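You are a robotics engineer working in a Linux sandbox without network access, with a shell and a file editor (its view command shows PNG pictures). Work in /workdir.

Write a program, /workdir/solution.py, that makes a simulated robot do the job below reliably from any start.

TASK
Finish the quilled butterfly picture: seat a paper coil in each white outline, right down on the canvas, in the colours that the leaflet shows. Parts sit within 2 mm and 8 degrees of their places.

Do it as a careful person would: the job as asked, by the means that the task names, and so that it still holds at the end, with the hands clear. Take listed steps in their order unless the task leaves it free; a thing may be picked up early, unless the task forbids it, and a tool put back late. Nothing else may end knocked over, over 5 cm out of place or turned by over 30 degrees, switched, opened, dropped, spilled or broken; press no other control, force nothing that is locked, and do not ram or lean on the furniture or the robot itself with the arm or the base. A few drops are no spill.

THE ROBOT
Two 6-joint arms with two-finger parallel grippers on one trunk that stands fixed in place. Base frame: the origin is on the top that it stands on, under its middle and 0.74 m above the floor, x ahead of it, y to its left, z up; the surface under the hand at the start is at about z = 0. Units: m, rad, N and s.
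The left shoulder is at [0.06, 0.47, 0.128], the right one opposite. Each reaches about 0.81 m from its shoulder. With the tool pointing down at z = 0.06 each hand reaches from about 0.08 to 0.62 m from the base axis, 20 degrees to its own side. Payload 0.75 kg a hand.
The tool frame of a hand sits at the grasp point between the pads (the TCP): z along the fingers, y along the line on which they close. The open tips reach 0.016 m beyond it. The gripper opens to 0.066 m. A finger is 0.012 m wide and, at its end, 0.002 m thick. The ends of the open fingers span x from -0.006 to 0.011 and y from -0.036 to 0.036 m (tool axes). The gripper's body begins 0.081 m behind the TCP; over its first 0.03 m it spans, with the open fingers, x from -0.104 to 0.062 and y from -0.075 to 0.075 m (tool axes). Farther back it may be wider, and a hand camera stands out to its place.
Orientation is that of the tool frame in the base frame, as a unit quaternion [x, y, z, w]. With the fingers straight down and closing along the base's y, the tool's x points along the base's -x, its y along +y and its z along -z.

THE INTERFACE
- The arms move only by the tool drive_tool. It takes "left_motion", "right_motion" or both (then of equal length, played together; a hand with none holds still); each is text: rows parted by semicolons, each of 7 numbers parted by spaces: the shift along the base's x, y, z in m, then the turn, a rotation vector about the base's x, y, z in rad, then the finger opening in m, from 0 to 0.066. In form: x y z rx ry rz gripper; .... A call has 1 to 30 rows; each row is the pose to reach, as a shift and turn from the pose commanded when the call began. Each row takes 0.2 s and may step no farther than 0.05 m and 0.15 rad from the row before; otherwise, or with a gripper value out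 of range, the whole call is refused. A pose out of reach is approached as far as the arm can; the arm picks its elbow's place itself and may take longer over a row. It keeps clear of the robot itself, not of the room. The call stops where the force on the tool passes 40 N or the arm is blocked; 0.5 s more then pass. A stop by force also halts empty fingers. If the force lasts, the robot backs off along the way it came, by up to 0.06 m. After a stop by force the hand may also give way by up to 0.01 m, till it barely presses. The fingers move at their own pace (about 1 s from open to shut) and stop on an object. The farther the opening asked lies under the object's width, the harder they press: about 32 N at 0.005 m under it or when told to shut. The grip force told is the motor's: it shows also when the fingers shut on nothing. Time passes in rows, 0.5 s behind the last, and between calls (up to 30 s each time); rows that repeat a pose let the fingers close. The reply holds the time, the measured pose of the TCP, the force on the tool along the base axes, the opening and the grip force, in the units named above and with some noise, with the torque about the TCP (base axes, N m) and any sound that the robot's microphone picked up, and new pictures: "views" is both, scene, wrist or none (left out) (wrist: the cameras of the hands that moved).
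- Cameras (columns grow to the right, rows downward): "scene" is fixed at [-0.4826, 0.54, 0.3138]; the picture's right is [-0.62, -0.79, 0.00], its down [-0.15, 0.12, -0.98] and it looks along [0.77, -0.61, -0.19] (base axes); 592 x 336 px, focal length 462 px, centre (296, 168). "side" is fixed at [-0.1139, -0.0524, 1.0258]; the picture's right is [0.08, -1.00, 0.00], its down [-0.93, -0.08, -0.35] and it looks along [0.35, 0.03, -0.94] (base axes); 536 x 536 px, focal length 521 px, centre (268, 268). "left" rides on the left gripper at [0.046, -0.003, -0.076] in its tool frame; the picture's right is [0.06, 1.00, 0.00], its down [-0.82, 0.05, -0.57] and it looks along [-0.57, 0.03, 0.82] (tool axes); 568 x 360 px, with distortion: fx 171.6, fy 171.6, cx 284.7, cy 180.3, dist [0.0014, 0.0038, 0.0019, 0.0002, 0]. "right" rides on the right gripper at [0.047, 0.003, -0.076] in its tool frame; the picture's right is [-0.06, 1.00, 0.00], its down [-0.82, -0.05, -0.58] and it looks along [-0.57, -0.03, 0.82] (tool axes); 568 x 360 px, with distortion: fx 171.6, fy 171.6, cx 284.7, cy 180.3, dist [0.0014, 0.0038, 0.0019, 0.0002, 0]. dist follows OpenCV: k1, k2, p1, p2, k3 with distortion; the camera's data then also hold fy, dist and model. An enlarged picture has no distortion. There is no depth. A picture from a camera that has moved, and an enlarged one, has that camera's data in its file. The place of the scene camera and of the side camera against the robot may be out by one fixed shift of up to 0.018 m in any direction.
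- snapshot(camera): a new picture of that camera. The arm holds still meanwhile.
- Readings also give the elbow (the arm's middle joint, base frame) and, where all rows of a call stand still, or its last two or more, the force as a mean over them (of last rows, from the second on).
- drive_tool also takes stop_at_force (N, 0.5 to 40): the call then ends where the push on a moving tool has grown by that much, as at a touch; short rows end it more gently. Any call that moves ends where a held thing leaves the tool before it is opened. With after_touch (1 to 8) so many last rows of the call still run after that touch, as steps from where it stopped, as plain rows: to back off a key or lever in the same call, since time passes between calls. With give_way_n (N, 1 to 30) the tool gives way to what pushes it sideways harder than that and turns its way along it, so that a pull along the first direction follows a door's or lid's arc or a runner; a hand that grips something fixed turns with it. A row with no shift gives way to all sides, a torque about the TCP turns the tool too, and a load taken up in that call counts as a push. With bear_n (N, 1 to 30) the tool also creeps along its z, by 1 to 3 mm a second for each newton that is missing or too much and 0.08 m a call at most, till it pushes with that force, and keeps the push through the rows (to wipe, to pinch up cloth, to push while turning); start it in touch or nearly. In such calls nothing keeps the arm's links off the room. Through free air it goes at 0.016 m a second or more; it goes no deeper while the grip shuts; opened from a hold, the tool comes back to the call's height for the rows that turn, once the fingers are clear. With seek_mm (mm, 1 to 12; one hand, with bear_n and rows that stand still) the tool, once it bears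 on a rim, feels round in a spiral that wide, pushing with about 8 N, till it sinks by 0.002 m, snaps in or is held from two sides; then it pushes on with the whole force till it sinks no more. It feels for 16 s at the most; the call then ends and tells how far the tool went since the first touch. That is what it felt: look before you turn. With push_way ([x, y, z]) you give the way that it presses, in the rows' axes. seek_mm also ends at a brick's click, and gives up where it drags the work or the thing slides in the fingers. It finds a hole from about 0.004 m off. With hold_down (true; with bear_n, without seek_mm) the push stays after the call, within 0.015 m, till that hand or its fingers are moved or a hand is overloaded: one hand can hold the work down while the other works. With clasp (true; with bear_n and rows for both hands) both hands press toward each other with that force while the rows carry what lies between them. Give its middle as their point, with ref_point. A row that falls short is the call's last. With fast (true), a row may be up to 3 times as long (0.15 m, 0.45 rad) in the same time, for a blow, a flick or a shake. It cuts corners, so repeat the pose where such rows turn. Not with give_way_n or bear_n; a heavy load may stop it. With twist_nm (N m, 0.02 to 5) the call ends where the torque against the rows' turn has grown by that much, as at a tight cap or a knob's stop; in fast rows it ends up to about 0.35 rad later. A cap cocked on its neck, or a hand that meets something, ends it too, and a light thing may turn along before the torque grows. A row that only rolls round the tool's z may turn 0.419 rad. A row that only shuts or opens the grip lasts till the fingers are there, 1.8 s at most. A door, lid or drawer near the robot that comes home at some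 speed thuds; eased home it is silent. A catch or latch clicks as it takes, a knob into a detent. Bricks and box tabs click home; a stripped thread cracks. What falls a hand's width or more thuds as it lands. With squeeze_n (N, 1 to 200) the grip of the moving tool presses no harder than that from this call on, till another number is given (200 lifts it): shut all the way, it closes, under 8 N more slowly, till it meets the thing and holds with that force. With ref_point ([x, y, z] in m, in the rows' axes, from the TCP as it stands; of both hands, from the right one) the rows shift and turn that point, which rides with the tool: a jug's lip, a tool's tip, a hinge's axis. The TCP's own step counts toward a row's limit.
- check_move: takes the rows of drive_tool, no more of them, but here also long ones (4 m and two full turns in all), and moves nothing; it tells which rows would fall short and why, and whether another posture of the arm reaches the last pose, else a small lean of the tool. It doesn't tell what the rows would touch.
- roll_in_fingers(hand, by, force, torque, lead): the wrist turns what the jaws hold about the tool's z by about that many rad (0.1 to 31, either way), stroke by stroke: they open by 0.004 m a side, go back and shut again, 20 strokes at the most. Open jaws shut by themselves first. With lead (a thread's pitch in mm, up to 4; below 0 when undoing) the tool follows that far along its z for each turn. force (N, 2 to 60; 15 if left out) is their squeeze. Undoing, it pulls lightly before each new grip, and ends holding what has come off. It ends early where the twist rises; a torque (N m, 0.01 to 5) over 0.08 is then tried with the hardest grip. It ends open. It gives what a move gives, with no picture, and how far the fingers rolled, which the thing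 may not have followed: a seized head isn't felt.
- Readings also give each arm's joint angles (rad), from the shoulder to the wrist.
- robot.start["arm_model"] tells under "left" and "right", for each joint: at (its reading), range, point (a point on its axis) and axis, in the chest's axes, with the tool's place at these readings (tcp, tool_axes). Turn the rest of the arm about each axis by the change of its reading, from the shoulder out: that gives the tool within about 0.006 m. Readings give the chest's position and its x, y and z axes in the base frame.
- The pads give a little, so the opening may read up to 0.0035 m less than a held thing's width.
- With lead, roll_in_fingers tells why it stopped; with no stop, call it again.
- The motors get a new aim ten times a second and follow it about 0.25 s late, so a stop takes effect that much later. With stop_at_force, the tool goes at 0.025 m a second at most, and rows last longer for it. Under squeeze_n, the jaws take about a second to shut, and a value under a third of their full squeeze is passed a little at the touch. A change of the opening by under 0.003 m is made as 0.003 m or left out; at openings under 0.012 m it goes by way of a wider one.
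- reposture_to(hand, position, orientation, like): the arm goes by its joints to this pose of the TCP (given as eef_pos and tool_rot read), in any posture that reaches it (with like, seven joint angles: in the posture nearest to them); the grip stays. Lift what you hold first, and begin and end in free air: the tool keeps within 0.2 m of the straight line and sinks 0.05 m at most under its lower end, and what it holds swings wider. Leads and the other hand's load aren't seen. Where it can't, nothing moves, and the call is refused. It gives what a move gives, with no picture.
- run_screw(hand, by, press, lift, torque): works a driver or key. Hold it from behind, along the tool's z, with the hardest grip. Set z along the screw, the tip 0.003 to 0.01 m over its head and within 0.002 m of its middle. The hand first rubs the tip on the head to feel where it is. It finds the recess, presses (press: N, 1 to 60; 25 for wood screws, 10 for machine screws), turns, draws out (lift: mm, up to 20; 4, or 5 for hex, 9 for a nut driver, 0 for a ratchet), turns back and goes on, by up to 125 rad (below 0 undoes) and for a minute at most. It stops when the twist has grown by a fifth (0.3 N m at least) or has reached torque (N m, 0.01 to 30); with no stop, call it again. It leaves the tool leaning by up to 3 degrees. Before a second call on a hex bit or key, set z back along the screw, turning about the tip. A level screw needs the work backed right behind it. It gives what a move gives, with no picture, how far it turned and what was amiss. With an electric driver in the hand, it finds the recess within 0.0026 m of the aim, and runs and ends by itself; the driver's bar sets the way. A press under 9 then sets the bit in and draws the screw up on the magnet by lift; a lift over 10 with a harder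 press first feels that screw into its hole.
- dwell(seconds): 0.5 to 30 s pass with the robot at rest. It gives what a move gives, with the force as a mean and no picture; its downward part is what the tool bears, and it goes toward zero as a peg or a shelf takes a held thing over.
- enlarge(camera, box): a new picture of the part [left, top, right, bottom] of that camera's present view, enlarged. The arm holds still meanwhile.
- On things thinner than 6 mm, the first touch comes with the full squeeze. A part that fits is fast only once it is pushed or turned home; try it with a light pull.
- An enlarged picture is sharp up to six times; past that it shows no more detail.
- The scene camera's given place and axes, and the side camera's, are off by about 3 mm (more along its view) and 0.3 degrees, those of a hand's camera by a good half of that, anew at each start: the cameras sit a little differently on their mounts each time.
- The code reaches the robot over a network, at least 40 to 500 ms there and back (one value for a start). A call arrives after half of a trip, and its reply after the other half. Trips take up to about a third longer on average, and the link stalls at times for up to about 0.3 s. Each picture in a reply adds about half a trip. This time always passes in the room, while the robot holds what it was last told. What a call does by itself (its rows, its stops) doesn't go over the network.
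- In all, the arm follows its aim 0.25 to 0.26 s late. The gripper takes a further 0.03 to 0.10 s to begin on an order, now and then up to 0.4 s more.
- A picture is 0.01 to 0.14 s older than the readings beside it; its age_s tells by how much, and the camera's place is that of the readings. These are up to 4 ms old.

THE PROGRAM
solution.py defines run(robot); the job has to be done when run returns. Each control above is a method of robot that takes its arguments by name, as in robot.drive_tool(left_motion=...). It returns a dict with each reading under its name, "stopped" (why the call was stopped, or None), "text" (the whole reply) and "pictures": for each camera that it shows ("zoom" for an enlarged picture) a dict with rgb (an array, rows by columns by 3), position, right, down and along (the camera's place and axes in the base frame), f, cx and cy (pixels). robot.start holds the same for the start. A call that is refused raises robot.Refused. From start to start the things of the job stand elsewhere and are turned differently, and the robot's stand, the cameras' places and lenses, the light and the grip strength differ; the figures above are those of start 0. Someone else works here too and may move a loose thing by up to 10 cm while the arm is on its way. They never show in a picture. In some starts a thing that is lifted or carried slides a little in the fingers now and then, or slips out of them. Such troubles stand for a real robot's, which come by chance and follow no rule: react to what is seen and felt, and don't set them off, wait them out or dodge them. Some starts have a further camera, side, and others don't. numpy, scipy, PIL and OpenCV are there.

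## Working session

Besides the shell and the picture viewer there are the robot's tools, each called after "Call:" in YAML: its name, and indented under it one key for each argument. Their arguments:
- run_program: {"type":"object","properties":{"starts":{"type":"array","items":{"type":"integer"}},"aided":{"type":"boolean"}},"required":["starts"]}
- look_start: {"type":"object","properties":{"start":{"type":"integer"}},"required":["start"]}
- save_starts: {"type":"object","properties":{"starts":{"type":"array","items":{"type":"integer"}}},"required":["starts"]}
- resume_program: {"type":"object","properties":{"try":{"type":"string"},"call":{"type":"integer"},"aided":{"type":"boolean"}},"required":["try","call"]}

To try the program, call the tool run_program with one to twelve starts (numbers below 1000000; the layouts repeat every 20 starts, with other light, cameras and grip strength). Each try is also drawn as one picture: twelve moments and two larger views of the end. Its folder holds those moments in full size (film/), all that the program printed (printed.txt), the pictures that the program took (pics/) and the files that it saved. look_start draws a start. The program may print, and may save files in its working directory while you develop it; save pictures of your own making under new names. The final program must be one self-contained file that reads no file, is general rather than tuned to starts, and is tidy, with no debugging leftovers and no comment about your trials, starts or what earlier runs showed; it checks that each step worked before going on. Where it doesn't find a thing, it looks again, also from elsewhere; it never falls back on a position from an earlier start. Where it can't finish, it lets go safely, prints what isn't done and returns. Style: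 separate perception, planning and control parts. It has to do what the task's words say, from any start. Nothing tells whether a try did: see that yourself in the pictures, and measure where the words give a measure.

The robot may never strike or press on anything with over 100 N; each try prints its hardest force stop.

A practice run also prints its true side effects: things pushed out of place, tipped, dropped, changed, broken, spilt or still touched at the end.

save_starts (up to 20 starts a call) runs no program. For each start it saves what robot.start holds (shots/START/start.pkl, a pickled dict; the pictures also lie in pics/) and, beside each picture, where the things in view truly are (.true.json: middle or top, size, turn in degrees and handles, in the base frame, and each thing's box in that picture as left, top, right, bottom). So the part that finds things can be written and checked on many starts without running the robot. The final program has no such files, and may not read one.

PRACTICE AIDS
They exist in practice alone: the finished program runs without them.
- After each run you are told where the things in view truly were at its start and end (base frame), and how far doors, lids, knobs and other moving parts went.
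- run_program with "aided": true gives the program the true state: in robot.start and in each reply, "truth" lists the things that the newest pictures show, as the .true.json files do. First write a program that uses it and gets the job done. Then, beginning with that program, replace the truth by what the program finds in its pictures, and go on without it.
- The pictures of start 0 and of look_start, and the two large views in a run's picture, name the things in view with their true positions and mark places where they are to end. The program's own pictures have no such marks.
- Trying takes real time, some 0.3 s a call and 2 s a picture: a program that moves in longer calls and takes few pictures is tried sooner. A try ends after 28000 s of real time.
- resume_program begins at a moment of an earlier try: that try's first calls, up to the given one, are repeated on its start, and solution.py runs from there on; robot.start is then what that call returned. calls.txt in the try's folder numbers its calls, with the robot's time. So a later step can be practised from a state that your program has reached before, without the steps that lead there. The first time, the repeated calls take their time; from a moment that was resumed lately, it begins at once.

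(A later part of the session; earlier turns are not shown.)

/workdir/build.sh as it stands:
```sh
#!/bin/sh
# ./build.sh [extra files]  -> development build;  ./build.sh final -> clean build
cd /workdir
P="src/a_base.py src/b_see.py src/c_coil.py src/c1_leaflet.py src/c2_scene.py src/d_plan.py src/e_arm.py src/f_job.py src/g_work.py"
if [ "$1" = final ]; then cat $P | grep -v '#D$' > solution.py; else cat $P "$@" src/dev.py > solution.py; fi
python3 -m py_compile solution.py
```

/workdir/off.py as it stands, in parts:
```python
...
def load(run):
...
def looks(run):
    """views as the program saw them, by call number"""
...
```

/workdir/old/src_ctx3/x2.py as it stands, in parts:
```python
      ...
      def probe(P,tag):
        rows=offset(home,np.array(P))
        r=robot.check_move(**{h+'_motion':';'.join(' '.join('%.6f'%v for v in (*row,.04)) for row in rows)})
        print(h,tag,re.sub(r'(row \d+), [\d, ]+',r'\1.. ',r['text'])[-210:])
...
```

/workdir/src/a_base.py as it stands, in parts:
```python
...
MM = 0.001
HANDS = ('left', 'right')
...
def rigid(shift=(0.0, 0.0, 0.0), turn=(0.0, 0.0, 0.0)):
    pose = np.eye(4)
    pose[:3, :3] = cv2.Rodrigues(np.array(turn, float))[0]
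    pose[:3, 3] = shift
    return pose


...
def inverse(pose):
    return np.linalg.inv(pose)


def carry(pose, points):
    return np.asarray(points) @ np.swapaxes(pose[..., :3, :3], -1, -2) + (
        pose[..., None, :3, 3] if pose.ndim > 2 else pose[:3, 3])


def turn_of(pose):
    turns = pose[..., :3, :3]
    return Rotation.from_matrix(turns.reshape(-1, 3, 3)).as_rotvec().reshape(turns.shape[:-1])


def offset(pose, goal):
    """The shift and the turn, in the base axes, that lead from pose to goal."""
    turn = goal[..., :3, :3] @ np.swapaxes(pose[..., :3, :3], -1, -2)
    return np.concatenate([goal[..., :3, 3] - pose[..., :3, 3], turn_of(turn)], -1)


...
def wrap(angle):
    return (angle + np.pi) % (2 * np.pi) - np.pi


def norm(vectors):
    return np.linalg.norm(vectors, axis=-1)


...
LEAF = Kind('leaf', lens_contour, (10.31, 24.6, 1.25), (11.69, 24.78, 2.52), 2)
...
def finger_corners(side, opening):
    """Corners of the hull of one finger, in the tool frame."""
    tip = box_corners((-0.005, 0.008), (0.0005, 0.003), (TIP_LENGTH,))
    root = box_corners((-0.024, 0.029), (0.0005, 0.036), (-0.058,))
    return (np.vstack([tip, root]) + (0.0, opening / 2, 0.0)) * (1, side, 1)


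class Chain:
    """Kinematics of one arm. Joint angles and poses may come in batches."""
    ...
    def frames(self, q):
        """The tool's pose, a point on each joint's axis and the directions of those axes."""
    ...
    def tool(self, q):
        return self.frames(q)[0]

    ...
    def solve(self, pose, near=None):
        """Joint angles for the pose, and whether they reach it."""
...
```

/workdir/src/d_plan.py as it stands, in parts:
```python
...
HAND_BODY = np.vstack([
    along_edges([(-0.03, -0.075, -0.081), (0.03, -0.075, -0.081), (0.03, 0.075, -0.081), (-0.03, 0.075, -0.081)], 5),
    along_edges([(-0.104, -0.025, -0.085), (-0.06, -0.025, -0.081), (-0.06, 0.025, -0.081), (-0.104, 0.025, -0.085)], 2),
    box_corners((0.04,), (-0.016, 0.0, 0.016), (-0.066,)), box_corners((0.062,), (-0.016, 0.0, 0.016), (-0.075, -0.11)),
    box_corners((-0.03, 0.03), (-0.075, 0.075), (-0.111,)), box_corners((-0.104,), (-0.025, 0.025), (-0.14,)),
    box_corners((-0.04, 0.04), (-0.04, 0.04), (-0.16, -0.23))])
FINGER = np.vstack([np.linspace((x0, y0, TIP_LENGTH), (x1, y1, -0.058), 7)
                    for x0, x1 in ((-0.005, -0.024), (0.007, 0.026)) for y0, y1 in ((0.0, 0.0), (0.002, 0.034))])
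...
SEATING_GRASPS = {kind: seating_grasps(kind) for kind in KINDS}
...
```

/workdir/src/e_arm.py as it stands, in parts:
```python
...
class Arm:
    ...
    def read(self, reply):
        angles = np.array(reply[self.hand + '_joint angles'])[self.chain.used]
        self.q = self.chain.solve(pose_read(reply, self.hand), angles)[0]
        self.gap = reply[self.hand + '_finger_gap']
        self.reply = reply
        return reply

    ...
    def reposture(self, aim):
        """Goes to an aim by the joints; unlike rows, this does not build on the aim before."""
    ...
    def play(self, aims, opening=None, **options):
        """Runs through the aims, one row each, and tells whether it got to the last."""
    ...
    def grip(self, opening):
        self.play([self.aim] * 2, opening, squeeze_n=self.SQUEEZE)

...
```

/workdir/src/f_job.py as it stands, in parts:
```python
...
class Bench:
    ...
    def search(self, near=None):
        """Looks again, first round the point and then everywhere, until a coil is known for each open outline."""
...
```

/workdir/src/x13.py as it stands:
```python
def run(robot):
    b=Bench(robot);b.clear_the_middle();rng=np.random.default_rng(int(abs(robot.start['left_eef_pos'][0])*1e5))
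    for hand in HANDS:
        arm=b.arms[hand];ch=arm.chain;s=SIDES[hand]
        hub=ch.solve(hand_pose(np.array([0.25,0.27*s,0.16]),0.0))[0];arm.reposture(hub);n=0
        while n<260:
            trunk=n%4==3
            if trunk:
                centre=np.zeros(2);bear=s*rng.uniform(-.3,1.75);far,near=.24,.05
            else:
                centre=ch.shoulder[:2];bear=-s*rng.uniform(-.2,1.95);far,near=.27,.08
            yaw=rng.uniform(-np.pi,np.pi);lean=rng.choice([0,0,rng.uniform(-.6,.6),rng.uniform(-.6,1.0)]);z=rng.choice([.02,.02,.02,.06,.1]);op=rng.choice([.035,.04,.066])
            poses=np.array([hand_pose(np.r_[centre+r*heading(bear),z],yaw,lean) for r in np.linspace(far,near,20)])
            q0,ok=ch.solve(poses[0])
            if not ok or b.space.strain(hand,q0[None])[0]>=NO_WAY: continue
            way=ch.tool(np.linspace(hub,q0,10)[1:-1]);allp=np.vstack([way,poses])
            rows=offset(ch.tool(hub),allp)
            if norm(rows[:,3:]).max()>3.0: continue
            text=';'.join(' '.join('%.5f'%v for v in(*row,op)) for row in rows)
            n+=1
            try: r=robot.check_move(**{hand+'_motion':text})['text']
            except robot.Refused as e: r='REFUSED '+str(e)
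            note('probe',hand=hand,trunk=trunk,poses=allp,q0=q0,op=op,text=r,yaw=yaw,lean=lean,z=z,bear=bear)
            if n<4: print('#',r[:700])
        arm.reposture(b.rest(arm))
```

Call:
run_program:
  starts: [25,27]

```text
start 25: the program ran to its end; ended at 230 s after 526 calls; force stops 0; side effects: none; picture: runs/027_start25/film.png
truly, at the start (base frame, m): round coil middle [0.236, 0.127, 0.008], turned 171.0 degrees; petal coil middle [0.332, 0.318, 0.008], turned 31.0 degrees; petal coil middle [0.14, 0.307, 0.008], turned -27.0 degrees; petal coil middle [0.038, -0.211, 0.008], turned -137.0 degrees; petal coil middle [0.009, 0.123, 0.008], turned -85.0 degrees; petal coil middle [0.11, -0.345, 0.008], turned -129.0 degrees; petal coil middle [0.314, 0.15, 0.008], turned 93.0 degrees; leaf coil middle [0.36, -0.219, 0.008], turned -73.0 degrees; leaf coil middle [0.258, -0.349, 0.008], turned 49.0 degrees; wing coil middle [0.149, -0.201, 0.008], turned 148.0 degrees; wing coil middle [0.177, -0.404, 0.008], turned 60.0 degrees; leaflet middle [0.528, -0.051, 0.133], turned -81.0 degrees; outlined canvas middle [0.18, -0.03, 0.011], turned -90.0 degrees; dye tub middle [0.61, 0.27, 0.027], turned -105.0 degrees; quilling class sign middle [0.58, 0.42, 0.036], turned -74.0 degrees; ribbon reel middle [0.6, -0.39, 0.011], turned -90.0 degrees
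truly, at the end (base frame, m): round coil middle [0.236, 0.127, 0.008], turned 171.0 degrees; petal coil middle [0.332, 0.318, 0.008], turned 31.0 degrees; petal coil middle [0.14, 0.307, 0.008], turned -27.0 degrees; petal coil middle [0.038, -0.211, 0.008], turned -137.0 degrees; petal coil middle [0.009, 0.123, 0.008], turned -85.0 degrees; petal coil middle [0.11, -0.345, 0.008], turned -129.0 degrees; petal coil middle [0.314, 0.15, 0.008], turned 93.0 degrees; leaf coil middle [0.36, -0.219, 0.008], turned -73.0 degrees; leaf coil middle [0.258, -0.349, 0.008], turned 49.0 degrees; wing coil middle [0.149, -0.201, 0.008], turned 148.0 degrees; wing coil middle [0.177, -0.404, 0.008], turned 60.0 degrees; varnish tub middle [0.58, -0.49, 0.04], turned -90.0 degrees; ribbon reel middle [0.525, -0.59, 0.011], turned -90.0 degrees; quilling class sign middle [0.58, 0.42, 0.036], turned -74.0 degrees; ribbon reel middle [0.6, -0.39, 0.011], turned -90.0 degrees; ribbon reel middle [0.51, -0.66, 0.011], turned -90.0 degrees
# left hand would fall short: row 20, 21, 22, 23, 24, 25, 26, 27, 28 (row 20: the arm would meet the robot's body; short by 0.005 m and 0.0 rad; no clear posture reaches the last pose from here)
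# left hand would fall short: row 22, 23, 24, 25, 26, 27, 28 (row 22: the arm would meet the robot's body; short by 0.008 m and 0.0 rad; no clear posture reaches the last pose from here)
# left hand would fall short: row 22, 23, 24, 25, 26, 27, 28 (row 22: the arm would meet the robot's body; short by 0.004 m and 0.0 rad; no clear posture reaches the last pose from here)
# right hand would fall short: row 24, 25, 26, 27, 28 (row 24: the arm would meet the robot's body; short by 0.007 m and 0.0 rad; no clear posture reaches the last pose from here)
# right hand would fall short: row 24, 25, 26, 27, 28 (row 24: the arm would meet the robot's body; short by 0.01 m and 0.0 rad; no clear posture reaches the last pose from here)
# right hand would fall short: row 19, 20, 21, 22, 23, 24, 25, 26, 27, 28 (row 19: the arm would meet the robot's body; short by 0.012 m and 0.0 rad; no clear posture reaches the last pose from here)
#  || 526 calls

start 27: the program ran to its end; ended at 60 s after 526 calls; force stops 0; side effects: none; picture: runs/027_start27/film.png
truly, at the start (base frame, m): round coil middle [0.208, 0.171, 0.008], turned -116.0 degrees; petal coil middle [0.443, 0.219, 0.008], turned 178.0 degrees; petal coil middle [0.344, 0.304, 0.008], turned -172.0 degrees; petal coil middle [0.017, -0.2, 0.008], turned 117.0 degrees; petal coil middle [0.322, 0.164, 0.008], turned 1.0 degrees; petal coil middle [0.257, -0.435, 0.008], turned -18.0 degrees; petal coil middle [0.348, 0.243, 0.008], turned -13.0 degrees; leaf coil middle [0.292, -0.228, 0.008], turned 149.0 degrees; leaf coil middle [0.228, -0.322, 0.008], turned 0.0 degrees; wing coil middle [0.213, -0.253, 0.008], turned -69.0 degrees; wing coil middle [0.026, -0.327, 0.008], turned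 22.0 degrees; leaflet middle [0.55, -0.11, 0.133], turned -101.0 degrees; outlined canvas middle [0.23, -0.03, 0.011], turned -90.0 degrees; dye tub middle [0.66, 0.27, 0.027], turned -105.0 degrees
truly, at the end (base frame, m): round coil middle [0.208, 0.171, 0.008], turned -116.0 degrees; petal coil middle [0.443, 0.219, 0.008], turned 178.0 degrees; petal coil middle [0.344, 0.304, 0.008], turned -172.0 degrees; petal coil middle [0.017, -0.2, 0.008], turned 117.0 degrees; petal coil middle [0.322, 0.164, 0.008], turned 1.0 degrees; petal coil middle [0.257, -0.435, 0.008], turned -18.0 degrees; petal coil middle [0.348, 0.243, 0.008], turned -13.0 degrees; leaf coil middle [0.292, -0.228, 0.008], turned 149.0 degrees; leaf coil middle [0.228, -0.322, 0.008], turned 0.0 degrees; wing coil middle [0.213, -0.253, 0.008], turned -69.0 degrees; wing coil middle [0.026, -0.327, 0.008], turned 22.0 degrees; ribbon reel middle [0.575, -0.59, 0.011], turned -90.0 degrees; varnish tub middle [0.63, -0.49, 0.04], turned -90.0 degrees; quilling class sign middle [0.63, 0.42, 0.036], turned -74.0 degrees; dye tub middle [0.585, 0.605, 0.027], turned -60.0 degrees; dye tub middle [0.625, 0.55, 0.027], turned -100.0 degrees
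# left hand would fall short: row 21, 22, 23, 24, 25, 26, 27, 28 (row 21: the arm would meet the robot's body; short by 0.012 m and 0.0 rad; no clear posture reaches the last pose from here)
# left hand would fall short: row 22, 23, 24, 25, 26, 27, 28 (row 22: the arm would meet the robot's body; short by 0.006 m and 0.0 rad; no clear posture reaches the last pose from here)
# left hand would fall short: row 14, 15, 16, 17, 18, 19, 20, 21, 22, 23, 24, 25, 26, 27, 28 (row 14: the arm would meet the robot's body; short by 0.01 m and 0.0 rad; no clear posture reaches the last pose from here)
# right hand would fall short: row 16, 17, 18, 19, 20, 21, 22, 23, 24, 25, 26, 27, 28 (row 16: the arm would meet the robot's body; short by 0.004 m and 0.0 rad; no clear posture reaches the last pose from here)
# right hand would fall short: row 19, 20, 21, 22, 23, 24, 25, 26, 27, 28 (row 19: the arm would meet the robot's body; short by 0.006 m and 0.0 rad; no clear posture reaches the last pose from here)
# right hand would fall short: row 20, 21, 22, 23, 24, 25, 26, 27, 28 (row 20: the arm would meet the robot's body; short by 0.011 m and 0.0 rad; no clear posture reaches the last pose from here)
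#  || 526 calls
```

```bash
cd /workdir && cat > /tmp/p1.py <<'EOF'
exec(open('/workdir/off.py').read())
import re,collections
D=[];why=collections.Counter()
for run in('027_start25','027_start27'):
    L=pickle.load(open(f'runs/{run}/log.pkl','rb'));st=L[0]['r'];ch={h:Chain(st,h) for h in HANDS}
    print(run,[ch[h].shoulder for h in HANDS],ch['left'].points[0])
    for e in L:
        if e['tag']!='probe': continue
        m=re.search(r'\(row (\d+): ([^;]*); short by ([\d.]+) m and ([\d.]+) rad',e['text'])
        c=ch[e['hand']];q=[e['q0']]
        for p in e['poses'][9:]: q.append(c.solve(p,q[-1])[0])
        q=np.array(q)
        if not m: why[e['trunk'],'ok']+=1;D.append(dict(e,q=q,k=None,ch=c,why='ok'));continue
        k=int(m[1])-9;why[e['trunk'],m[2] if k>0 else 'early '+m[2]]+=1
        if k<1: continue
        step=norm(e['poses'][-1,:3,3]-e['poses'][-2,:3,3]);t=np.clip(1-float(m[3])/step,0,1)
        D.append(dict(e,q=q,k=k,qb=q[k-1]+t*(q[k]-q[k-1]),ch=c,why=m[2],short=float(m[3]),rot=float(m[4])))
print(why)
pickle.dump([{k:(v.__dict__ if k=='ch' else v) for k,v in d.items()} for d in D],open('/tmp/probe.pkl','wb'))
rows=[]
for d in D:
    if not d['trunk'] and 'body' in d['why'] and d['lean']==0:
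        T=d['ch'].tool(d['qb']);s=1 if d['hand']=='left' else -1
        rows.append((d['z'],np.degrees(wrap(d['yaw']-d['bear']))*s,norm(T[:2,3]-d['ch'].shoulder[:2])*1e3,np.degrees(d['bear'])*s,d['op']*1e3,d['short']*1e3,*np.degrees(d['qb'][1:3])))
rows=np.array(sorted(rows))
for z in(.02,.06,.1):
    r=rows[rows[:,0]==z];print(z,' '.join('%d:%d'%(a,b) for a,b in r[::3 if z==.02 else 1,1:3]))
EOF
python3 /tmp/p1.py
```

```text
027_start25 [array([0.06 , 0.47 , 0.128]), array([ 0.06 , -0.47 ,  0.128])] [0.06 0.47 0.08]
027_start27 [array([0.06 , 0.47 , 0.128]), array([ 0.06 , -0.47 ,  0.128])] [0.06 0.47 0.08]
Counter({(False, "the arm would meet the robot's body"): 761, (True, "the arm would meet the robot's body"): 244, (False, 'early joint 6 at its end (1 is at the shoulder)'): 18, (True, 'early joint 6 at its end (1 is at the shoulder)'): 13, (True, 'joint 6 at its end (1 is at the shoulder)'): 3, (False, "early the arm would meet the robot's body"): 1})
0.02 -169:159 -160:159 -151:164 -136:173 -129:169 -123:179 -122:173 -113:183 -105:179 -101:168 -99:166 -94:176 -83:179 -79:178 -78:179 -77:179 -76:179 -71:176 -67:183 -62:175 -56:179 -46:177 -43:169 -41:159 -35:169 -29:163 -24:149 -21:147 -18:149 -17:145 -9:143 -8:138 -3:139 1:139 4:137 9:147 18:153 23:156 27:159 31:165 35:167 41:166 43:168 52:178 52:178 56:175 60:179 63:173 70:179 72:179 77:169 86:173 90:173 96:178 99:174 104:175 107:174 113:183 123:174 126:176 134:169 141:169 147:163 153:149 156:153 160:155 166:158 170:158
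0.06 -169:134 -161:138 -158:145 -155:145 -146:147 -144:149 -130:159 -115:169 -111:169 -84:168 -83:168 -82:169 -80:166 -75:156 -55:153 -52:159 -52:149 -46:163 -45:163 -28:138 -23:145 -21:133 -14:129 -8:129 -7:129 -6:123 -3:125 1:126 9:133 11:133 19:144 20:144 20:139 20:139 29:149 29:149 33:149 35:144 36:156 47:159 52:158 54:167 55:163 58:159 59:169 60:169 65:168 71:156 73:169 73:168 74:166 75:159 78:164 78:163 81:164 85:169 86:159 87:159 90:159 91:163 97:158 97:169 102:158 107:166 107:166 107:169 113:169 114:159 116:157 117:163 119:169 121:169 123:165 124:168 125:165 128:159 133:163 134:158 144:155 149:149 150:144 154:147 156:139 158:129 166:133 170:133
0.1 -148:124 -138:133 -132:139 -123:139 -123:136 -114:147 -113:148 -113:147 -110:148 -109:144 -101:149 -92:148 -89:147 -88:143 -86:147 -84:149 -79:147 -73:149 -69:147 -65:139 -55:137 -54:149 -53:147 -53:135 -52:139 -50:134 -49:148 -42:145 -41:139 -39:143 -37:139 -36:139 -32:139 -30:129 -29:138 -29:134 -28:135 -28:134 -21:119 -20:133 -15:115 -11:119 -6:125 -3:123 -2:115 1:119 10:116 19:129 24:128 24:134 32:139 39:138 41:143 43:139 49:148 51:147 52:149 56:148 57:139 73:149 82:144 82:144 86:149 86:149 89:149 94:148 109:149 115:147 116:148 118:135 119:145 120:135 123:138 124:143 125:138 126:135 130:127 133:139 138:125 139:138 139:135 141:136 142:128 142:119 143:119 145:135 147:124 148:119 153:129 155:126 169:119
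```

```bash
cd /workdir && cat > /tmp/p2.py <<'EOF'
exec(open('/workdir/off.py').read())
D=pickle.load(open('/tmp/probe.pkl','rb'))
for d in D: c=Chain.__new__(Chain);c.__dict__=d['ch'];d['ch']=c
def pts(d,q):
    tool,joints,_=d['ch'].frames(q);half=np.array([0,d['op']/2,0])
    P=np.vstack([carry(tool,np.vstack([FINGER+half,(FINGER+half)*(1,-1,1)])),carry(tool,HAND_BODY)]);return P,tool,joints
for trunk in(False,True):
    S=[d for d in D if d['trunk']==trunk and 'body' in d['why']]
    P=np.array([pts(d,d['qb'])[0]-(0 if trunk else np.r_[d['ch'].shoulder[:2],0]) for d in S])
    R=norm(P[...,:2]);Z=P[...,2]
    kn=np.array([0,.03,.06,.09,.12,.15,.18,.21,.25,.3])
    def res(p,full=False):
        m=R-np.interp(Z,kn,p)
        return (m.min(1),m.argmin(1)) if full else np.r_[m.min(1),.1*np.diff(p,2)]
    f=least_squares(res,np.full(len(kn),.05 if trunk else .1),loss='soft_l1',f_scale=.003)
    r,i=res(f.x,True);print('trunk',trunk,(f.x*1e3).round(0),'res pct',np.percentile(r*1e3,[1,5,25,50,75,95,99]).round(1))
    allp=np.vstack([FINGER,FINGER*(1,-1,1),HAND_BODY])
    for k in np.unique(i):
        if (i==k).sum()>4: print('  ',(allp[k]*1e3).round(0),(i==k).sum(),'z %.0f..%.0f'%(Z[i==k,k].min()*1e3,Z[i==k,k].max()*1e3),np.percentile(r[i==k]*1e3,[5,50,95]).round(0))
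    for j in np.argsort(-r)[:10]:
        d=S[j];print('    worst %.0f'%(r[j]*1e3),'lean %.2f z %.2f relyaw %.0f bear %.0f'%(d['lean'],d['z'],np.degrees(wrap(d['yaw']-d['bear'])),np.degrees(d['bear'])),np.degrees(d['qb']).round(0),d['hand'],d['ch'].tool(d['qb'])[:3,3].round(3))
EOF
python3 /tmp/p2.py
```

```text
trunk False [  93.  117.  127.    6.  106.  -94.  -50.   69.  -36. -327.] res pct [-28.2 -14.9  -5.4  -0.2   7.   18.6  36. ]
   [-8.  7.  4.] 15 z 53..61 [-10.   2.  18.]
   [-11.  13.  -9.] 7 z 34..114 [ 3. 26. 36.]
   [-14.  18. -21.] 18 z 46..124 [-11.  -2.   8.]
   [-18.  23. -33.] 59 z 51..123 [-14.   1.  13.]
   [-21.  29. -46.] 10 z 52..61 [-11.   0.  21.]
   [-24.  34. -58.] 18 z 57..120 [-5.  1. 15.]
   [ 20.   0. -33.] 14 z 53..121 [-17.  -6.   0.]
   [10.  7.  4.] 17 z 54..61 [-7.  2. 18.]
   [ 16.  18. -21.] 20 z 46..123 [-9.  4. 23.]
   [ 20.  23. -33.] 87 z 51..123 [-12.   1.  12.]
   [ 23.  29. -46.] 11 z 53..121 [-12.   7.  39.]
   [ 26.  34. -58.] 18 z 55..123 [-30.   2.  14.]
   [-8. -7.  4.] 16 z 54..61 [-4.  3. 17.]
   [-11. -13.  -9.] 6 z 34..114 [-5. 21. 68.]
   [-14. -18. -21.] 13 z 117..121 [-8. -2.  5.]
   [-18. -23. -33.] 48 z 52..121 [-11.   3.  13.]
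   [-21. -29. -46.] 7 z 56..62 [-8.  8. 12.]
   [-24. -34. -58.] 14 z 58..119 [-6.  6. 27.]
   [10. -0.  4.] 7 z 56..58 [-17.  -8.  -4.]
   [ 20.  -0. -33.] 17 z 53..59 [-14.  -4.   1.]
   [10. -7.  4.] 17 z 54..61 [-11.   1.  15.]
   [ 16. -18. -21.] 19 z 60..121 [-5.  4. 16.]
   [ 20. -23. -33.] 72 z 51..59 [-11.  -1.  10.]
   [ 23. -29. -46.] 9 z 53..122 [-10.  -1.   1.]
   [ 26. -34. -58.] 24 z 50..120 [-9.  2. 17.]
   [ 30. -75. -81.] 6 z 52..124 [-12.  -3.  12.]
   [ 30.  75. -81.] 8 z 53..126 [-20.  -6.  13.]
   [-104.  -25.  -85.] 14 z 52..213 [-23.  -4.   4.]
   [-104.   25.  -85.] 22 z 37..210 [-45.  -4.   9.]
   [ 62. -16. -75.] 9 z 48..122 [-34.  -1.  34.]
   [  62.  -16. -110.] 12 z 49..210 [-15.  -6.   9.]
   [ 62.  16. -75.] 5 z 48..63 [-16. -11.  -1.]
   [  62.   16. -110.] 11 z 118..210 [-23.  -2.   7.]
   [ -30.  -75. -111.] 10 z 211..211 [-9.  1.  4.]
   [ -30.   75. -111.] 13 z 115..215 [-8. -1. 55.]
   [  30.  -75. -111.] 17 z 110..215 [-9.  8. 24.]
   [  30.   75. -111.] 12 z 115..211 [-13.   0.  14.]
    worst 101 lean 0.24 z 0.10 relyaw 105 bear -66 [ 77. -15. 132. -13.  69. 121.] left [0.153 0.26  0.1  ]
    worst 81 lean 0.60 z 0.10 relyaw -140 bear 62 [ 77.  -5. 128. -14.  88. 159.] right [ 0.148 -0.304  0.1  ]
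    worst 52 lean -0.24 z 0.02 relyaw 159 bear 7 [-13. -15. 152.  12.  31. 144.] left [0.288 0.5   0.02 ]
    worst 44 lean -0.49 z 0.10 relyaw -83 bear -52 [ 77. -18. 139. -24.  76. -49.] left [0.177 0.322 0.1  ]
    worst 44 lean -0.50 z 0.02 relyaw -113 bear -53 [ 77.  -5. 147. -41.  46. -58.] left [0.202 0.283 0.02 ]
    worst 43 lean -0.40 z 0.02 relyaw 74 bear 59 [ 77.  -2. 141. -23.  57. -41.] right [ 0.169 -0.29   0.02 ]
    worst 41 lean 0.38 z 0.02 relyaw 50 bear -60 [ 77. -12. 152. -34.  37.  94.] left [0.175 0.273 0.02 ]
    worst 36 lean 0.98 z 0.10 relyaw 149 bear 5 [ -12.    4.  131.   12.  100. -170.] right [ 0.196 -0.459  0.1  ]
    worst 36 lean 0.29 z 0.02 relyaw 11 bear 31 [ 26. -23. 159.   9.  28. -23.] right [ 0.232 -0.368  0.02 ]
    worst 35 lean 0.33 z 0.02 relyaw -3 bear 52 [ 53. -25. 161.  -3.  25.   7.] right [ 0.183 -0.312  0.02 ]
trunk True [ 37.  51.  64.  71.  76.  63. 102.  80. 132. 115.] res pct [-53.3 -26.7 -10.2  -0.4  11.4  41.8  63.3]
   [ 30. -75. -81.] 6 z 105..181 [-18.  -3.  15.]
   [ 30.  75. -81.] 5 z 105..181 [-16. -10.  -1.]
   [ 62. -16. -75.] 6 z 111..117 [-13.  -4.  58.]
   [ -30.  -75. -111.] 5 z 171..175 [13. 29. 46.]
   [ -30.   75. -111.] 5 z 115..174 [-9. -3. 26.]
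   [  30.  -75. -111.] 5 z 171..188 [-16.   3.  29.]
   [-104.  -25. -140.] 15 z 160..255 [-63. -12.  59.]
   [-104.   25. -140.] 18 z 127..245 [-49. -10.  23.]
   [ -40.  -40. -230.] 19 z 231..290 [-22.  -1.  31.]
   [ -40.   40. -230.] 22 z 246..298 [-18.   0.  41.]
   [  40.  -40. -160.] 6 z 245..260 [-11.  -6.   7.]
   [  40.  -40. -230.] 46 z 238..290 [-20.   4.  45.]
   [  40.   40. -160.] 7 z 260..262 [-15.  -5.   5.]
   [  40.   40. -230.] 46 z 232..290 [-19.   2.  23.]
    worst 94 lean -0.31 z 0.02 relyaw -38 bear -57 [ 77.  -6. 143.   6.  25. 167.] right [ 0.119 -0.185  0.02 ]
    worst 68 lean 0.54 z 0.02 relyaw -155 bear -76 [  77.   -4.  148.   58.   29. -102.] right [ 0.045 -0.179  0.02 ]
    worst 64 lean -0.32 z 0.02 relyaw -18 bear -54 [ 77.   2. 135.  20.  29. 132.] right [ 0.104 -0.142  0.02 ]
    worst 63 lean 0.59 z 0.02 relyaw -179 bear 66 [  77.   -2.  147.   70.   21. -100.] left [0.067 0.152 0.02 ]
    worst 57 lean 0.48 z 0.06 relyaw -156 bear 63 [ 77. -18. 148.  18.  24. -32.] left [0.099 0.191 0.06 ]
    worst 54 lean 0.26 z 0.06 relyaw -134 bear 53 [ 77.  -8. 135.   1.  38.  -5.] left [0.126 0.168 0.06 ]
    worst 50 lean 0.00 z 0.06 relyaw -95 bear 53 [ 77.  -0. 124.   0.  56.  34.] left [0.13  0.172 0.06 ]
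    worst 49 lean 0.59 z 0.10 relyaw -140 bear 54 [ 77. -20. 144.  12.  24. -19.] left [0.116 0.162 0.1  ]
    worst 46 lean 0.00 z 0.02 relyaw -97 bear 55 [ 77.   4. 129.   0.  47.  34.] left [0.127 0.179 0.02 ]
    worst 46 lean 0.00 z 0.06 relyaw -14 bear -51 [ 77.   1. 123.   0.  56. 142.] right [ 0.131 -0.164  0.06 ]
```

```bash
cd /workdir && cat > /tmp/p3.py <<'EOF'
exec(open('/workdir/off.py').read())
D=pickle.load(open('/tmp/probe.pkl','rb'))
for d in D: c=Chain.__new__(Chain);c.__dict__=d['ch'];d['ch']=c
S=[d for d in D if 'body' in d['why'] and d['qb'][0]<np.radians(75.5)]
for d in S:
    d['T'],d['J'],_=d['ch'].frames(d['qb']);d['sh']=d['ch'].shoulder*(1,1,0)
A=[d for d in S if not d['trunk']];print(len(A),len(S)-len(A))
T=np.array([rigid(-d['sh'])@d['T'] for d in A]);op=np.array([d['op'] for d in A]);Q=np.array([d['qb'] for d in A])
def seg(P,a,b):
    t=np.clip((P-a)@(b-a)/((b-a)@(b-a)),0,1);return norm(P-a-t[...,None]*(b-a))
def hand(p):
    # symmetric spheres: x,y,z,r
    p=p.reshape(-1,4);return np.vstack([p,p*(1,-1,1,1)])
def res(p,full=False):
    H=hand(p[2:]);P=carry(T,H[:,:3]);m=seg(P,np.array([0,0,p[0]]),np.array([0,0,p[1]]))-H[:,3]
    return (m.min(1),m.argmin(1)%(len(H)//2)) if full else m.min(1)
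rng=np.random.default_rng(0)
for N in(3,4,5,6):
    best=None
    for it in range(12):
        p0=np.r_[.02,.1,np.c_[rng.uniform(-.05,.03,N),rng.uniform(0,.06,N),rng.uniform(-.15,0,N),np.full(N,.115)].ravel()]
        f=least_squares(res,p0,loss='soft_l1',f_scale=.003,max_nfev=60)
        if best is None or f.cost<best.cost: best=f
    r,i=res(best.x,True);print(N,(best.x[:2]*1e3).round(0),np.percentile(r*1e3,[0,1,5,25,50,75,95,99,100]).round(1))
    for k,h in enumerate(best.x[2:].reshape(-1,4)): print('    ',(h*1e3).round(0),(i==k).sum())
for j in np.argsort(-r)[:8]:
    d=A[j];print('    worst %.0f'%(r[j]*1e3),'lean %.2f z %.2f relyaw %.0f bear %.0f'%(d['lean'],d['z'],np.degrees(wrap(d['yaw']-d['bear'])),np.degrees(d['bear'])),np.degrees(d['qb']).round(0),d['hand'],d['op'])
print('by opening',[(o,np.median(r[op==o]).round(4)) for o in np.unique(op)])
EOF
OMP_NUM_THREADS=1 python3 /tmp/p3.py
```

```text
747 1
3 [20. 38.] [-18.3 -12.9  -9.5  -3.8   0.1   3.7   8.8  18.2  25. ]
     [ -2.  34. -86. 162.] 371
     [  1.  37. -10. 135.] 360
     [ -47.    0. -188.  194.] 16
4 [20. 40.] [-16.5 -12.6  -8.6  -3.7   0.1   3.3   8.   19.3  26.8]
     [  4.  38.  -5. 131.] 289
     [ -37.   -0. -162.  186.] 42
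     [  3.  39. -85. 155.] 271
     [-19.  52. -36. 124.] 145
5 [46. 46.] [-31.5 -17.4  -9.7  -3.7   0.    3.2   6.6  11.5  27.5]
     [ -20.   32. -135.  170.] 85
     [ 15.  50. -53. 131.] 254
     [-16.  51. -38. 126.] 169
     [ 100.  -10. -105.   88.] 34
     [  3.  35.   1. 127.] 205
6 [18. 42.] [-30.1 -12.7  -8.6  -3.4   0.    3.3   7.5  10.6  21.2]
     [108. -20. -95.  76.] 23
     [ -46.    7. -189.  188.] 19
     [-18.  52. -36. 125.] 152
     [  5.  42. -78. 150.] 247
     [  4.  38.  -5. 130.] 284
     [ -65.   -0. -115.  135.] 22
    worst 21 lean -0.24 z 0.02 relyaw 159 bear 7 [-13. -15. 152.  12.  31. 144.] left 0.035
    worst 15 lean -0.41 z 0.02 relyaw 119 bear 33 [ 56. -13. 153. -36.  43. -69.] right 0.035
    worst 13 lean -0.34 z 0.02 relyaw 128 bear -19 [  1. -18. 156.  30.  39.  87.] left 0.04
    worst 13 lean -0.31 z 0.02 relyaw -145 bear 10 [   2.  -17.  155.  -25.   32. -113.] left 0.04
    worst 12 lean -0.35 z 0.02 relyaw 107 bear -44 [ 24. -12. 151.  28.  46.  66.] left 0.066
    worst 12 lean -0.31 z 0.02 relyaw 151 bear -81 [ 71. -16. 154.  23.  30. 123.] left 0.066
    worst 11 lean -0.49 z 0.02 relyaw 121 bear 11 [ 38. -12. 155. -42.  44. -60.] right 0.066
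    worst 11 lean 0.55 z 0.10 relyaw -151 bear 26 [ 38. -15. 138.  -8.  88. 166.] right 0.066
by opening [(np.float64(0.035), np.float64(0.0)), (np.float64(0.04), np.float64(0.0)), (np.float64(0.066), np.float64(0.0001))]
```

```bash
cd /workdir && python3 - <<'EOF'
s=open('src/x13.py').read()
s=s.replace("arm.reposture(hub);n=0","arm.reposture(hub);n=0;op=.034 if hand=='left' else .058;arm.play([hub]*3,op)")
s=s.replace("while n<260","while n<700").replace("trunk=n%4==3","trunk=False").replace("bear=-s*rng.uniform(-.2,1.95);far,near=.27,.08","bear=-s*rng.uniform(-.2,1.2);far,near=.205,.1")
s=s.replace(";op=rng.choice([.035,.04,.066])","").replace("rng.choice([.02,.02,.02,.06,.1])","rng.choice([.015,.02,.025,.06])").replace("rng.choice([0,0,rng.uniform(-.6,.6),rng.uniform(-.6,1.0)])","rng.choice([0,rng.uniform(-.6,.6),rng.uniform(-.6,1.0)])")
s=s.replace("            if n<4: print('#',r[:700])\n","")
open('src/x13.py','w').write(s)
EOF
./build.sh src/x13.py
```

```text
(no output)
```

Call:
run_program:
  starts: [27]

```text
start 27: the program ran to its end; ended at 146 s after 1408 calls; force stops 0; side effects: none; picture: runs/028_start27/film.png
truly, at the start (base frame, m): round coil middle [0.208, 0.171, 0.008], turned -116.0 degrees; petal coil middle [0.443, 0.219, 0.008], turned 178.0 degrees; petal coil middle [0.344, 0.304, 0.008], turned -172.0 degrees; petal coil middle [0.017, -0.2, 0.008], turned 117.0 degrees; petal coil middle [0.322, 0.164, 0.008], turned 1.0 degrees; petal coil middle [0.257, -0.435, 0.008], turned -18.0 degrees; petal coil middle [0.348, 0.243, 0.008], turned -13.0 degrees; leaf coil middle [0.292, -0.228, 0.008], turned 149.0 degrees; leaf coil middle [0.228, -0.322, 0.008], turned 0.0 degrees; wing coil middle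 [0.213, -0.253, 0.008], turned -69.0 degrees; wing coil middle [0.026, -0.327, 0.008], turned 22.0 degrees; leaflet middle [0.55, -0.11, 0.133], turned -101.0 degrees; outlined canvas middle [0.23, -0.03, 0.011], turned -90.0 degrees; dye tub middle [0.66, 0.27, 0.027], turned -105.0 degrees
truly, at the end (base frame, m): round coil middle [0.208, 0.171, 0.008], turned -116.0 degrees; petal coil middle [0.443, 0.219, 0.008], turned 178.0 degrees; petal coil middle [0.344, 0.304, 0.008], turned -172.0 degrees; petal coil middle [0.017, -0.2, 0.008], turned 117.0 degrees; petal coil middle [0.322, 0.164, 0.008], turned 1.0 degrees; petal coil middle [0.257, -0.435, 0.008], turned -18.0 degrees; petal coil middle [0.348, 0.243, 0.008], turned -13.0 degrees; leaf coil middle [0.292, -0.228, 0.008], turned 149.0 degrees; leaf coil middle [0.228, -0.322, 0.008], turned 0.0 degrees; wing coil middle [0.213, -0.253, 0.008], turned -69.0 degrees; wing coil middle [0.026, -0.327, 0.008], turned 22.0 degrees; ribbon reel middle [0.575, -0.59, 0.011], turned -90.0 degrees; varnish tub middle [0.63, -0.49, 0.04], turned -90.0 degrees; quilling class sign middle [0.63, 0.42, 0.036], turned -74.0 degrees; dye tub middle [0.585, 0.605, 0.027], turned -60.0 degrees; dye tub middle [0.625, 0.55, 0.027], turned -100.0 degrees
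#  || 1408 calls
```

```bash
cd /workdir && sed -i "s/for run in('027_start25','027_start27')/for run in('028_start27',)/" /tmp/p1.py && python3 /tmp/p1.py | head -2 && cat > /tmp/p4.py <<'EOF'
exec(open('/workdir/off.py').read())
D=pickle.load(open('/tmp/probe.pkl','rb'))
for d in D: c=Chain.__new__(Chain);c.__dict__=d['ch'];d['ch']=c
A=[d for d in D if 'body' in d['why'] and d['qb'][0]<np.radians(75.5)]
for d in A: d['qb']=(d['q'][d['k']-1]+d['q'][d['k']])/2
T=np.array([rigid(-d['ch'].shoulder*(1,1,0))@d['ch'].tool(d['qb']) for d in A]);op=np.array([d['op'] for d in A]);Q=np.array([d['qb'] for d in A])
def res(p,full=False):
    H=p[2:].reshape(-1,4);H=np.repeat(H[None],len(A),0);H[:,:2,1]+=p[1]*(op[:,None]-.034)/2;H=np.concatenate([H,H*(1,-1,1,1)],1)
    P=carry(T,H[...,:3]);m=norm(P-(0,0,p[0]))-H[...,3]
    return (m.min(1),m.argmin(1)%(m.shape[1]//2)) if full else m.min(1)
rng=np.random.default_rng(0)
for N in(3,4,5,6):
    best=None
    for it in range(10):
        H=np.array([[4,25,-5,131],[0,40,-45,128],[3,39,-85,155],[-37,0,-162,186],[0,0,-220,190],[50,0,-90,120]])[:N]*MM+rng.normal(0,.01,(N,4))*(it>0)
        f=least_squares(res,np.r_[.035,.5,H.ravel()],loss='soft_l1',f_scale=.003,max_nfev=60,x_scale=np.r_[.01,.5,[.01]*4*N])
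        if best is None or f.cost<best.cost: best=f
    r,i=res(best.x,True);print(N,len(A),best.x[:2].round(3),np.percentile(r*1e3,[0,1,5,25,50,75,95,99,100]).round(1))
    for k,h in enumerate(best.x[2:].reshape(-1,4)): print('    ',(h*1e3).round(0),(i==k).sum())
for j in np.argsort(-r)[:8]:
    d=A[j];print('    worst %.0f'%(r[j]*1e3),'lean %.2f z %.2f relyaw %.0f bear %.0f'%(d['lean'],d['z'],np.degrees(wrap(d['yaw']-d['bear'])),np.degrees(d['bear'])),np.degrees(d['qb']).round(0),d['hand'],d['op'])
R=norm(T[:,:2,3]);z=T[:,2,3]<.03
for o in np.unique(op): 
    k=np.flatnonzero(z&(op==o));k=k[np.argsort(R[k])[:12]];print(o,[(int(R[j]*1e3),round(A[j]['lean'],2),int(np.degrees(wrap(A[j]['yaw']-A[j]['bear'])))) for j in k])
EOF
OMP_NUM_THREADS=1 python3 /tmp/p4.py
```

```text
028_start27 [array([0.06 , 0.47 , 0.128]), array([ 0.06 , -0.47 ,  0.128])] [0.06 0.47 0.08]
Counter({(False, "the arm would meet the robot's body"): 1329, (False, "early the arm would meet the robot's body"): 54, (False, 'early joint 6 at its end (1 is at the shoulder)'): 17})
3 1315 [0.04  1.117] [-22.2 -13.   -8.8  -3.6   0.1   3.3  11.1  16.3  26. ]
     [ -1.  22. -29. 137.] 533
     [ 18.  34. -48. 127.] 439
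     [  -9.   24. -136.  180.] 343
4 1315 [0.042 0.963] [-26.  -12.9  -9.1  -3.9   0.1   3.5   8.2  12.4  21.5]
     [  2.  22.   9. 120.] 92
     [  1.  22. -47. 144.] 928
     [  -3.  -65. -134.  152.] 155
     [ -11.   -0. -148.  191.] 140
5 1315 [0.042 1.072] [-19.4 -14.8  -8.2  -3.1   0.    3.2   8.8  14.3  21.8]
     [ -1.  21. -31. 138.] 562
     [ 23.  38. -45. 120.] 413
     [  -3.  141. -112.   93.] 103
     [  -8.   -8. -131.  181.] 237
     [  -4.   -3. -259.  195.] 0
6 1315 [0.042 1.067] [-26.9 -16.   -8.6  -3.2   0.1   3.1   7.7  12.9  19.8]
     [ -1.  21. -33. 139.] 621
     [ 27.  41. -43. 115.] 361
     [   0.  115. -138.  124.] 121
     [ -12.   10. -137.  181.] 147
     [  27.   70. -260.  109.] 0
     [115.  29. -78.  58.] 65
    worst 20 lean -0.42 z 0.01 relyaw 75 bear 6 [-27.  -7. 148.  23.  56.  37.] left 0.034
    worst 19 lean -0.56 z 0.01 relyaw -82 bear -15 [ 44.  -3. 148. -30.  59. -32.] left 0.034
    worst 16 lean -0.46 z 0.01 relyaw 84 bear -61 [ 36.  -6. 149.  28.  55.  39.] left 0.034
    worst 16 lean 0.00 z 0.01 relyaw -2 bear -9 [ -9. -20. 156.  -0.  44.   2.] right 0.058
    worst 15 lean -0.51 z 0.06 relyaw -5 bear -26 [ 28. -10. 142.  -2.  78.  -2.] left 0.034
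    worst 14 lean -0.45 z 0.06 relyaw -4 bear -29 [ 30. -13. 144.  -1.  76.  -2.] left 0.034
    worst 14 lean 0.25 z 0.01 relyaw 56 bear 34 [ 21. -16. 154.  22.  39. -87.] right 0.058
    worst 14 lean 0.26 z 0.01 relyaw -55 bear -28 [ 13. -16. 155.  23.  38. -87.] left 0.034
0.034 [(119, np.float64(-0.34), -7), (119, np.float64(-0.38), -2), (119, np.float64(-0.51), -7), (119, np.float64(-0.55), 2), (119, np.float64(-0.54), 11), (119, np.float64(-0.59), -2), (124, np.float64(-0.33), -25), (124, np.float64(-0.29), 2), (124, np.float64(-0.3), -4), (124, np.float64(-0.35), -7), (124, np.float64(-0.43), -11), (124, np.float64(0.49), -159)]
0.058 [(113, np.float64(-0.42), 18), (113, np.float64(-0.4), 0), (113, np.float64(-0.51), 11), (113, np.float64(-0.52), 5), (119, np.float64(-0.28), 12), (119, np.float64(-0.33), 2), (119, np.float64(-0.34), -7), (119, np.float64(-0.37), -8), (119, np.float64(-0.49), 0), (119, np.float64(-0.52), -6), (119, np.float64(-0.57), -2), (124, np.float64(-0.23), 6)]
```

```bash
cd /workdir && grep -h "tips" runs/026_*/trace.txt | awk '{print $NF}' | sort -n | uniq -c | awk '{printf "%s:%s ",$2,$1}'; echo; cat > /tmp/t1.py <<'EOF'
exec(open('/workdir/off.py').read())
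for run,n0 in(('026_start26',226),('026_start29',254)):
    L,cal,V=looks(run);n=0
    for e in L[1:]:
        if 'kw' in e: n+=1
        if e['tag']=='coil' and n0-8<=n<=n0:
            held=inverse(e['tool'])@e['pose'];print(n,(inverse(held)[:3,3]*1e3),np.degrees(turn_of(inverse(held))),min(carry(inverse(held),finger_corners(s,.02))[:,2].min() for s in(-1,1)),e['pose'][:3,3],e['tool'][:3,3])
for g in SEATING_GRASPS[LEAF][:9]: print(g.grip[:3,3]*1e3,carry(g.grip,finger_corners(1,.02))[:,2].min()*1e3,carry(g.grip,FINGER)[:,2].min()*1e3)
EOF
python3 /tmp/t1.py; sed -n '222,232p' runs/026_start26/calls.txt
```

```text
4.7:2 5.0:1 5.6:1 5.7:1 5.8:4 5.9:2 6.0:1 6.1:1 6.2:3 6.4:1 6.5:1 6.6:1 6.7:7 6.8:1 6.9:3 7.0:3 7.1:3 7.2:3 7.3:2 7.4:3 7.5:7 7.6:3 7.7:3 7.8:1 7.9:4 8.0:4 8.1:3 8.2:4 8.3:7 8.4:7 8.5:2 8.6:6 8.7:4 8.8:3 8.9:2 9.0:2 9.2:1 9.5:1 9.6:2 9.9:1 
218 [ 4.639  0.856 44.072] [  -0.175 -151.514    0.225] 0.027581343374191356 [ 0.522 -0.007  0.   ] [ 0.519 -0.003  0.044]
222 [ 6.618 -0.025 20.572] [   0.441 -151.032    0.554] 0.004081778816800337 [ 0.523 -0.006 -0.   ] [ 0.521 -0.     0.02 ]
226 [ 6.534 -0.004 20.592] [   0.648 -151.06     0.619] 0.004097678365327595 [0.258 0.091 0.049] [0.257 0.085 0.07 ]
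249 [ 3.516 -0.179 21.487] [  -0.229 -162.662    0.165] 0.0046923161890657615 [ 0.391 -0.048 -0.001] [ 0.388 -0.046  0.021]
254 [ 3.497 -0.17  21.269] [  -0.142 -162.403    0.151] 0.004479259292562949 [ 0.157 -0.004  0.047] [ 0.158 -0.001  0.069]
[ 4.767  0.    24.938] 8.5 8.5
[ 3.995  0.    25.184] 8.5 8.5
[ 3.238  0.    25.263] 8.5 8.5
[ 2.118  0.    25.068] 8.5 8.5
[ 1.   0.  24.5] 8.5 8.5
[-0.14   0.    25.366] 8.3505618675264 8.5
[-1.327  0.    25.854] 8.204479793338663 8.5
[-2.153  0.    25.963] 8.110581657691348 8.5
[-3.012  0.    25.897] 8.0205744613958 8.5
222 344.7 s enlarge
223 346.6 s drive_tool
224 352.9 s drive_tool
225 358.8 s drive_tool
226 359.0 s enlarge
227 365.7 s drive_tool
228 368.4 s drive_tool
229 369.7 s drive_tool
230 371.1 s drive_tool
231 372.2 s drive_tool
232 373.5 s drive_tool
```

```bash
cd /workdir && cat > /tmp/t2.py <<'EOF'
exec(open('/workdir/off.py').read())
R=[]
for run in sorted(glob.glob('runs/026_*')):
    L=pickle.load(open(run+'/log.pkl','rb'));st=L[0]['r'];ch={h:Chain(st,h) for h in HANDS};P=[e for e in L if e['tag']=='play'];C=[e for e in L if e['tag']=='drive_tool']
    for a,e in zip(P,P[1:]):
        if e['opts'].get('squeeze_n') and a['h']==e['h']:
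            c=ch[e['h']];d=offset(c.tool(e['q0']),c.tool(e['q']))*U;da=offset(c.tool(a['aim0']),c.tool(a['aim']))*U;dq=offset(c.tool(a['q0']),c.tool(a['q']))*U
            if c.tool(e['q0'])[2,3]<.036 and abs(d[2])>1.2: print(run[-7:],e['h'],'reach %.2f'%norm(c.tool(e['q'])[:2,3]-c.shoulder[:2]),'moved',d[:3].round(1),'before: cmd',da[:3].round(1),'got',dq[:3].round(1),len(a['aims']),(e['q']-e['q0']).round(4)*1e3)
            R.append((norm(c.tool(e['q'])[:2,3]-c.shoulder[:2]),*d[:3]))
R=np.array(R)
for lo in np.arange(.1,.7,.1):
    r=R[(R[:,0]>lo)&(R[:,0]<=lo+.1)]
    if len(r): print('%.1f'%lo,len(r),r[:,3].mean().round(2),r[:,3].std().round(2),r[:,3].min().round(1))
EOF
python3 /tmp/t2.py | tail -32
```

```text
start26 right reach 0.38 moved [-1.3 -0.4 -1.9] before: cmd [-0.7 -0.6 -6.9] got [-0.8 -0.6 -7.2] 2 [ 1.1  1.1  6.7  5.6 -9.6 -5.9]
start26 left reach 0.39 moved [-0.6  1.  -1.8] before: cmd [-0.4  0.4 -8.3] got [ 0.   0.1 -8.4] 2 [ 0.8  0.6  6.4 -0.5 -6.6  8. ]
start27 left reach 0.34 moved [ 0.3  0.6 -1.3] before: cmd [-0.3 -0.3 -7. ] got [ 0.  0. -7.] 2 [-3.8  0.5  5.   5.  -8.1 -9.1]
start27 left reach 0.45 moved [-1.   0.5 -2. ] before: cmd [-0.6  0.4 -6.4] got [-0.6  0.5 -6.8] 2 [ 0.6  1.7  4.8 -0.7 -3.7 -1. ]
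start27 left reach 0.38 moved [-0.4  0.2 -1.4] before: cmd [-0.2 -0.4 -6.9] got [-0.   0.1 -6.7] 2 [-0.3  2.5  1.9  1.3 -2.7 -1.1]
start27 left reach 0.41 moved [-1.   0.4 -1.6] before: cmd [-0.9  0.4 -7.2] got [-1.   1.1 -7.5] 2 [ 1.9  1.1  4.6 -1.7 -4.2  4.8]
start27 left reach 0.32 moved [-0.4  0.4 -1.8] before: cmd [-0.8  0.8 -7.1] got [-1.5  1.6 -7.5] 2 [-1.5  2.2  4.9  2.4 -8.2 -7.1]
start27 right reach 0.26 moved [-0.6 -0.6 -1.3] before: cmd [ 0.4 -0.6 -6.9] got [ 0.3 -0.1 -7.5] 2 [ 0.4  1.2  4.6  0.3 -5.8 -0. ]
start27 right reach 0.52 moved [-0.6 -0.1 -2.7] before: cmd [-0.1  0.3 -7.8] got [ 0.4  0.4 -6. ] 2 [ 1.4  3.5  3.1 -1.6 -4.4  3.2]
start27 left reach 0.61 moved [-0.9 -0.2 -1.5] before: cmd [-0.3  0.3 -8.1] got [-0.6  0.7 -8.6] 2 [ 0.6  2.   1.4  3.6 -1.1 -4.6]
start27 right reach 0.29 moved [ 0.7 -0.6 -2.3] before: cmd [-0.1 -0.2 -7.3] got [ 0.1  0.2 -5.3] 2 [  1.7   3.1   1.4  -3.7 -10.8   0.3]
start29 left reach 0.32 moved [-0.3  0.  -1.2] before: cmd [ 0.1 -0.2 -5.5] got [-0.2 -0.2 -5.4] 2 [ 0.9  2.6  1.6  0.8 -4.2 -0.3]
start29 left reach 0.40 moved [-0.7  0.5 -1.2] before: cmd [-0.2 -0.2 -6.8] got [ 0.7  0.2 -6.7] 2 [ 0.3 -0.1  5.   0.1 -4.9  0.1]
start29 left reach 0.36 moved [-0.6  0.1 -1.4] before: cmd [-0.5 -0.2 -6.7] got [-0.4  0.6 -7.2] 2 [-1.6  1.2  4.2  5.3 -5.7 -5.1]
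start29 right reach 0.35 moved [-0.4 -0.1 -1.6] before: cmd [-0.1  0.1 -6. ] got [-0.2 -0.1 -5.9] 2 [ 0.5  2.3  3.2  0.  -5.5 -5.3]
start29 right reach 0.28 moved [-0.7 -0.4 -1.7] before: cmd [ 0.2 -0.  -6.4] got [-0.   0.5 -5.6] 2 [ 2.7  3.8  2.9 -2.  -4.4  3.9]
start29 left reach 0.61 moved [ 0.6  0.4 -2.5] before: cmd [-0.   0.7 -7.3] got [-0.1  0.9 -8.7] 2 [  0.9   0.3   9.   -8.  -11.6   9. ]
start29 right reach 0.34 moved [-1.1 -1.1 -1.4] before: cmd [-0.1 -0.5 -6.9] got [ 0.2 -0.6 -6.2] 2 [  1.1   1.5   0.   16.2   0.  -13.5]
start29 right reach 0.34 moved [-0.6  0.1 -1.6] before: cmd [-0.   0.8 -6.3] got [ 0.5  0.7 -6.6] 2 [-0.8  3.7  1.5  5.1 -3.2 -6.4]
start30 left reach 0.36 moved [-0.5 -0.1 -1.6] before: cmd [ 0.2  0.3 -6.4] got [ 0.3  0.6 -6.5] 2 [-1.1  3.5  1.4  5.2 -3.1 -6.4]
start30 right reach 0.34 moved [-0.5 -0.4 -1.3] before: cmd [-0.7 -0.2 -6.8] got [-0.4 -0.2 -6.1] 2 [-0.3  2.7  1.7  0.5 -1.6 -0.6]
start30 right reach 0.22 moved [-0.4 -0.2 -1.3] before: cmd [-0.6  0.8 -6.8] got [-0.3  0.4 -6.8] 2 [ 0.4  7.  -1.   1.9  0.  -1.3]
start30 left reach 0.44 moved [ 0.3  1.6 -1.6] before: cmd [ 0.7  0.8 -6.4] got [ 1.3  0.7 -5.6] 2 [-3.1  1.7  3.4 -0.7 -3.1 -2.7]
start30 right reach 0.33 moved [-0.5 -0.4 -1.6] before: cmd [ 0.1  0.7 -6.3] got [ 0.1  1.4 -6.5] 2 [ 0.8  3.2  2.3  0.4 -3.6  0.6]
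start31 left reach 0.25 moved [-0.4  0.  -1.8] before: cmd [-1.   0.2 -7.3] got [-0.5  0.5 -6.6] 2 [ 1.5  4.8  2.7  1.7 -7.5 -1. ]
start31 left reach 0.31 moved [-1.2 -0.9 -1.4] before: cmd [-1.1 -0.3 -6.9] got [-2.3 -1.  -8.8] 2 [ 0.3  3.6  1.5  9.1 -2.6 -5.8]
0.1 4 -0.7 0.21 -1.0
0.2 37 -0.83 0.43 -2.3
0.3 55 -1.27 0.63 -2.7
0.4 89 -1.67 1.1 -4.2
0.5 41 -1.7 1.6 -5.6
0.6 4 -2.85 1.01 -4.3
```

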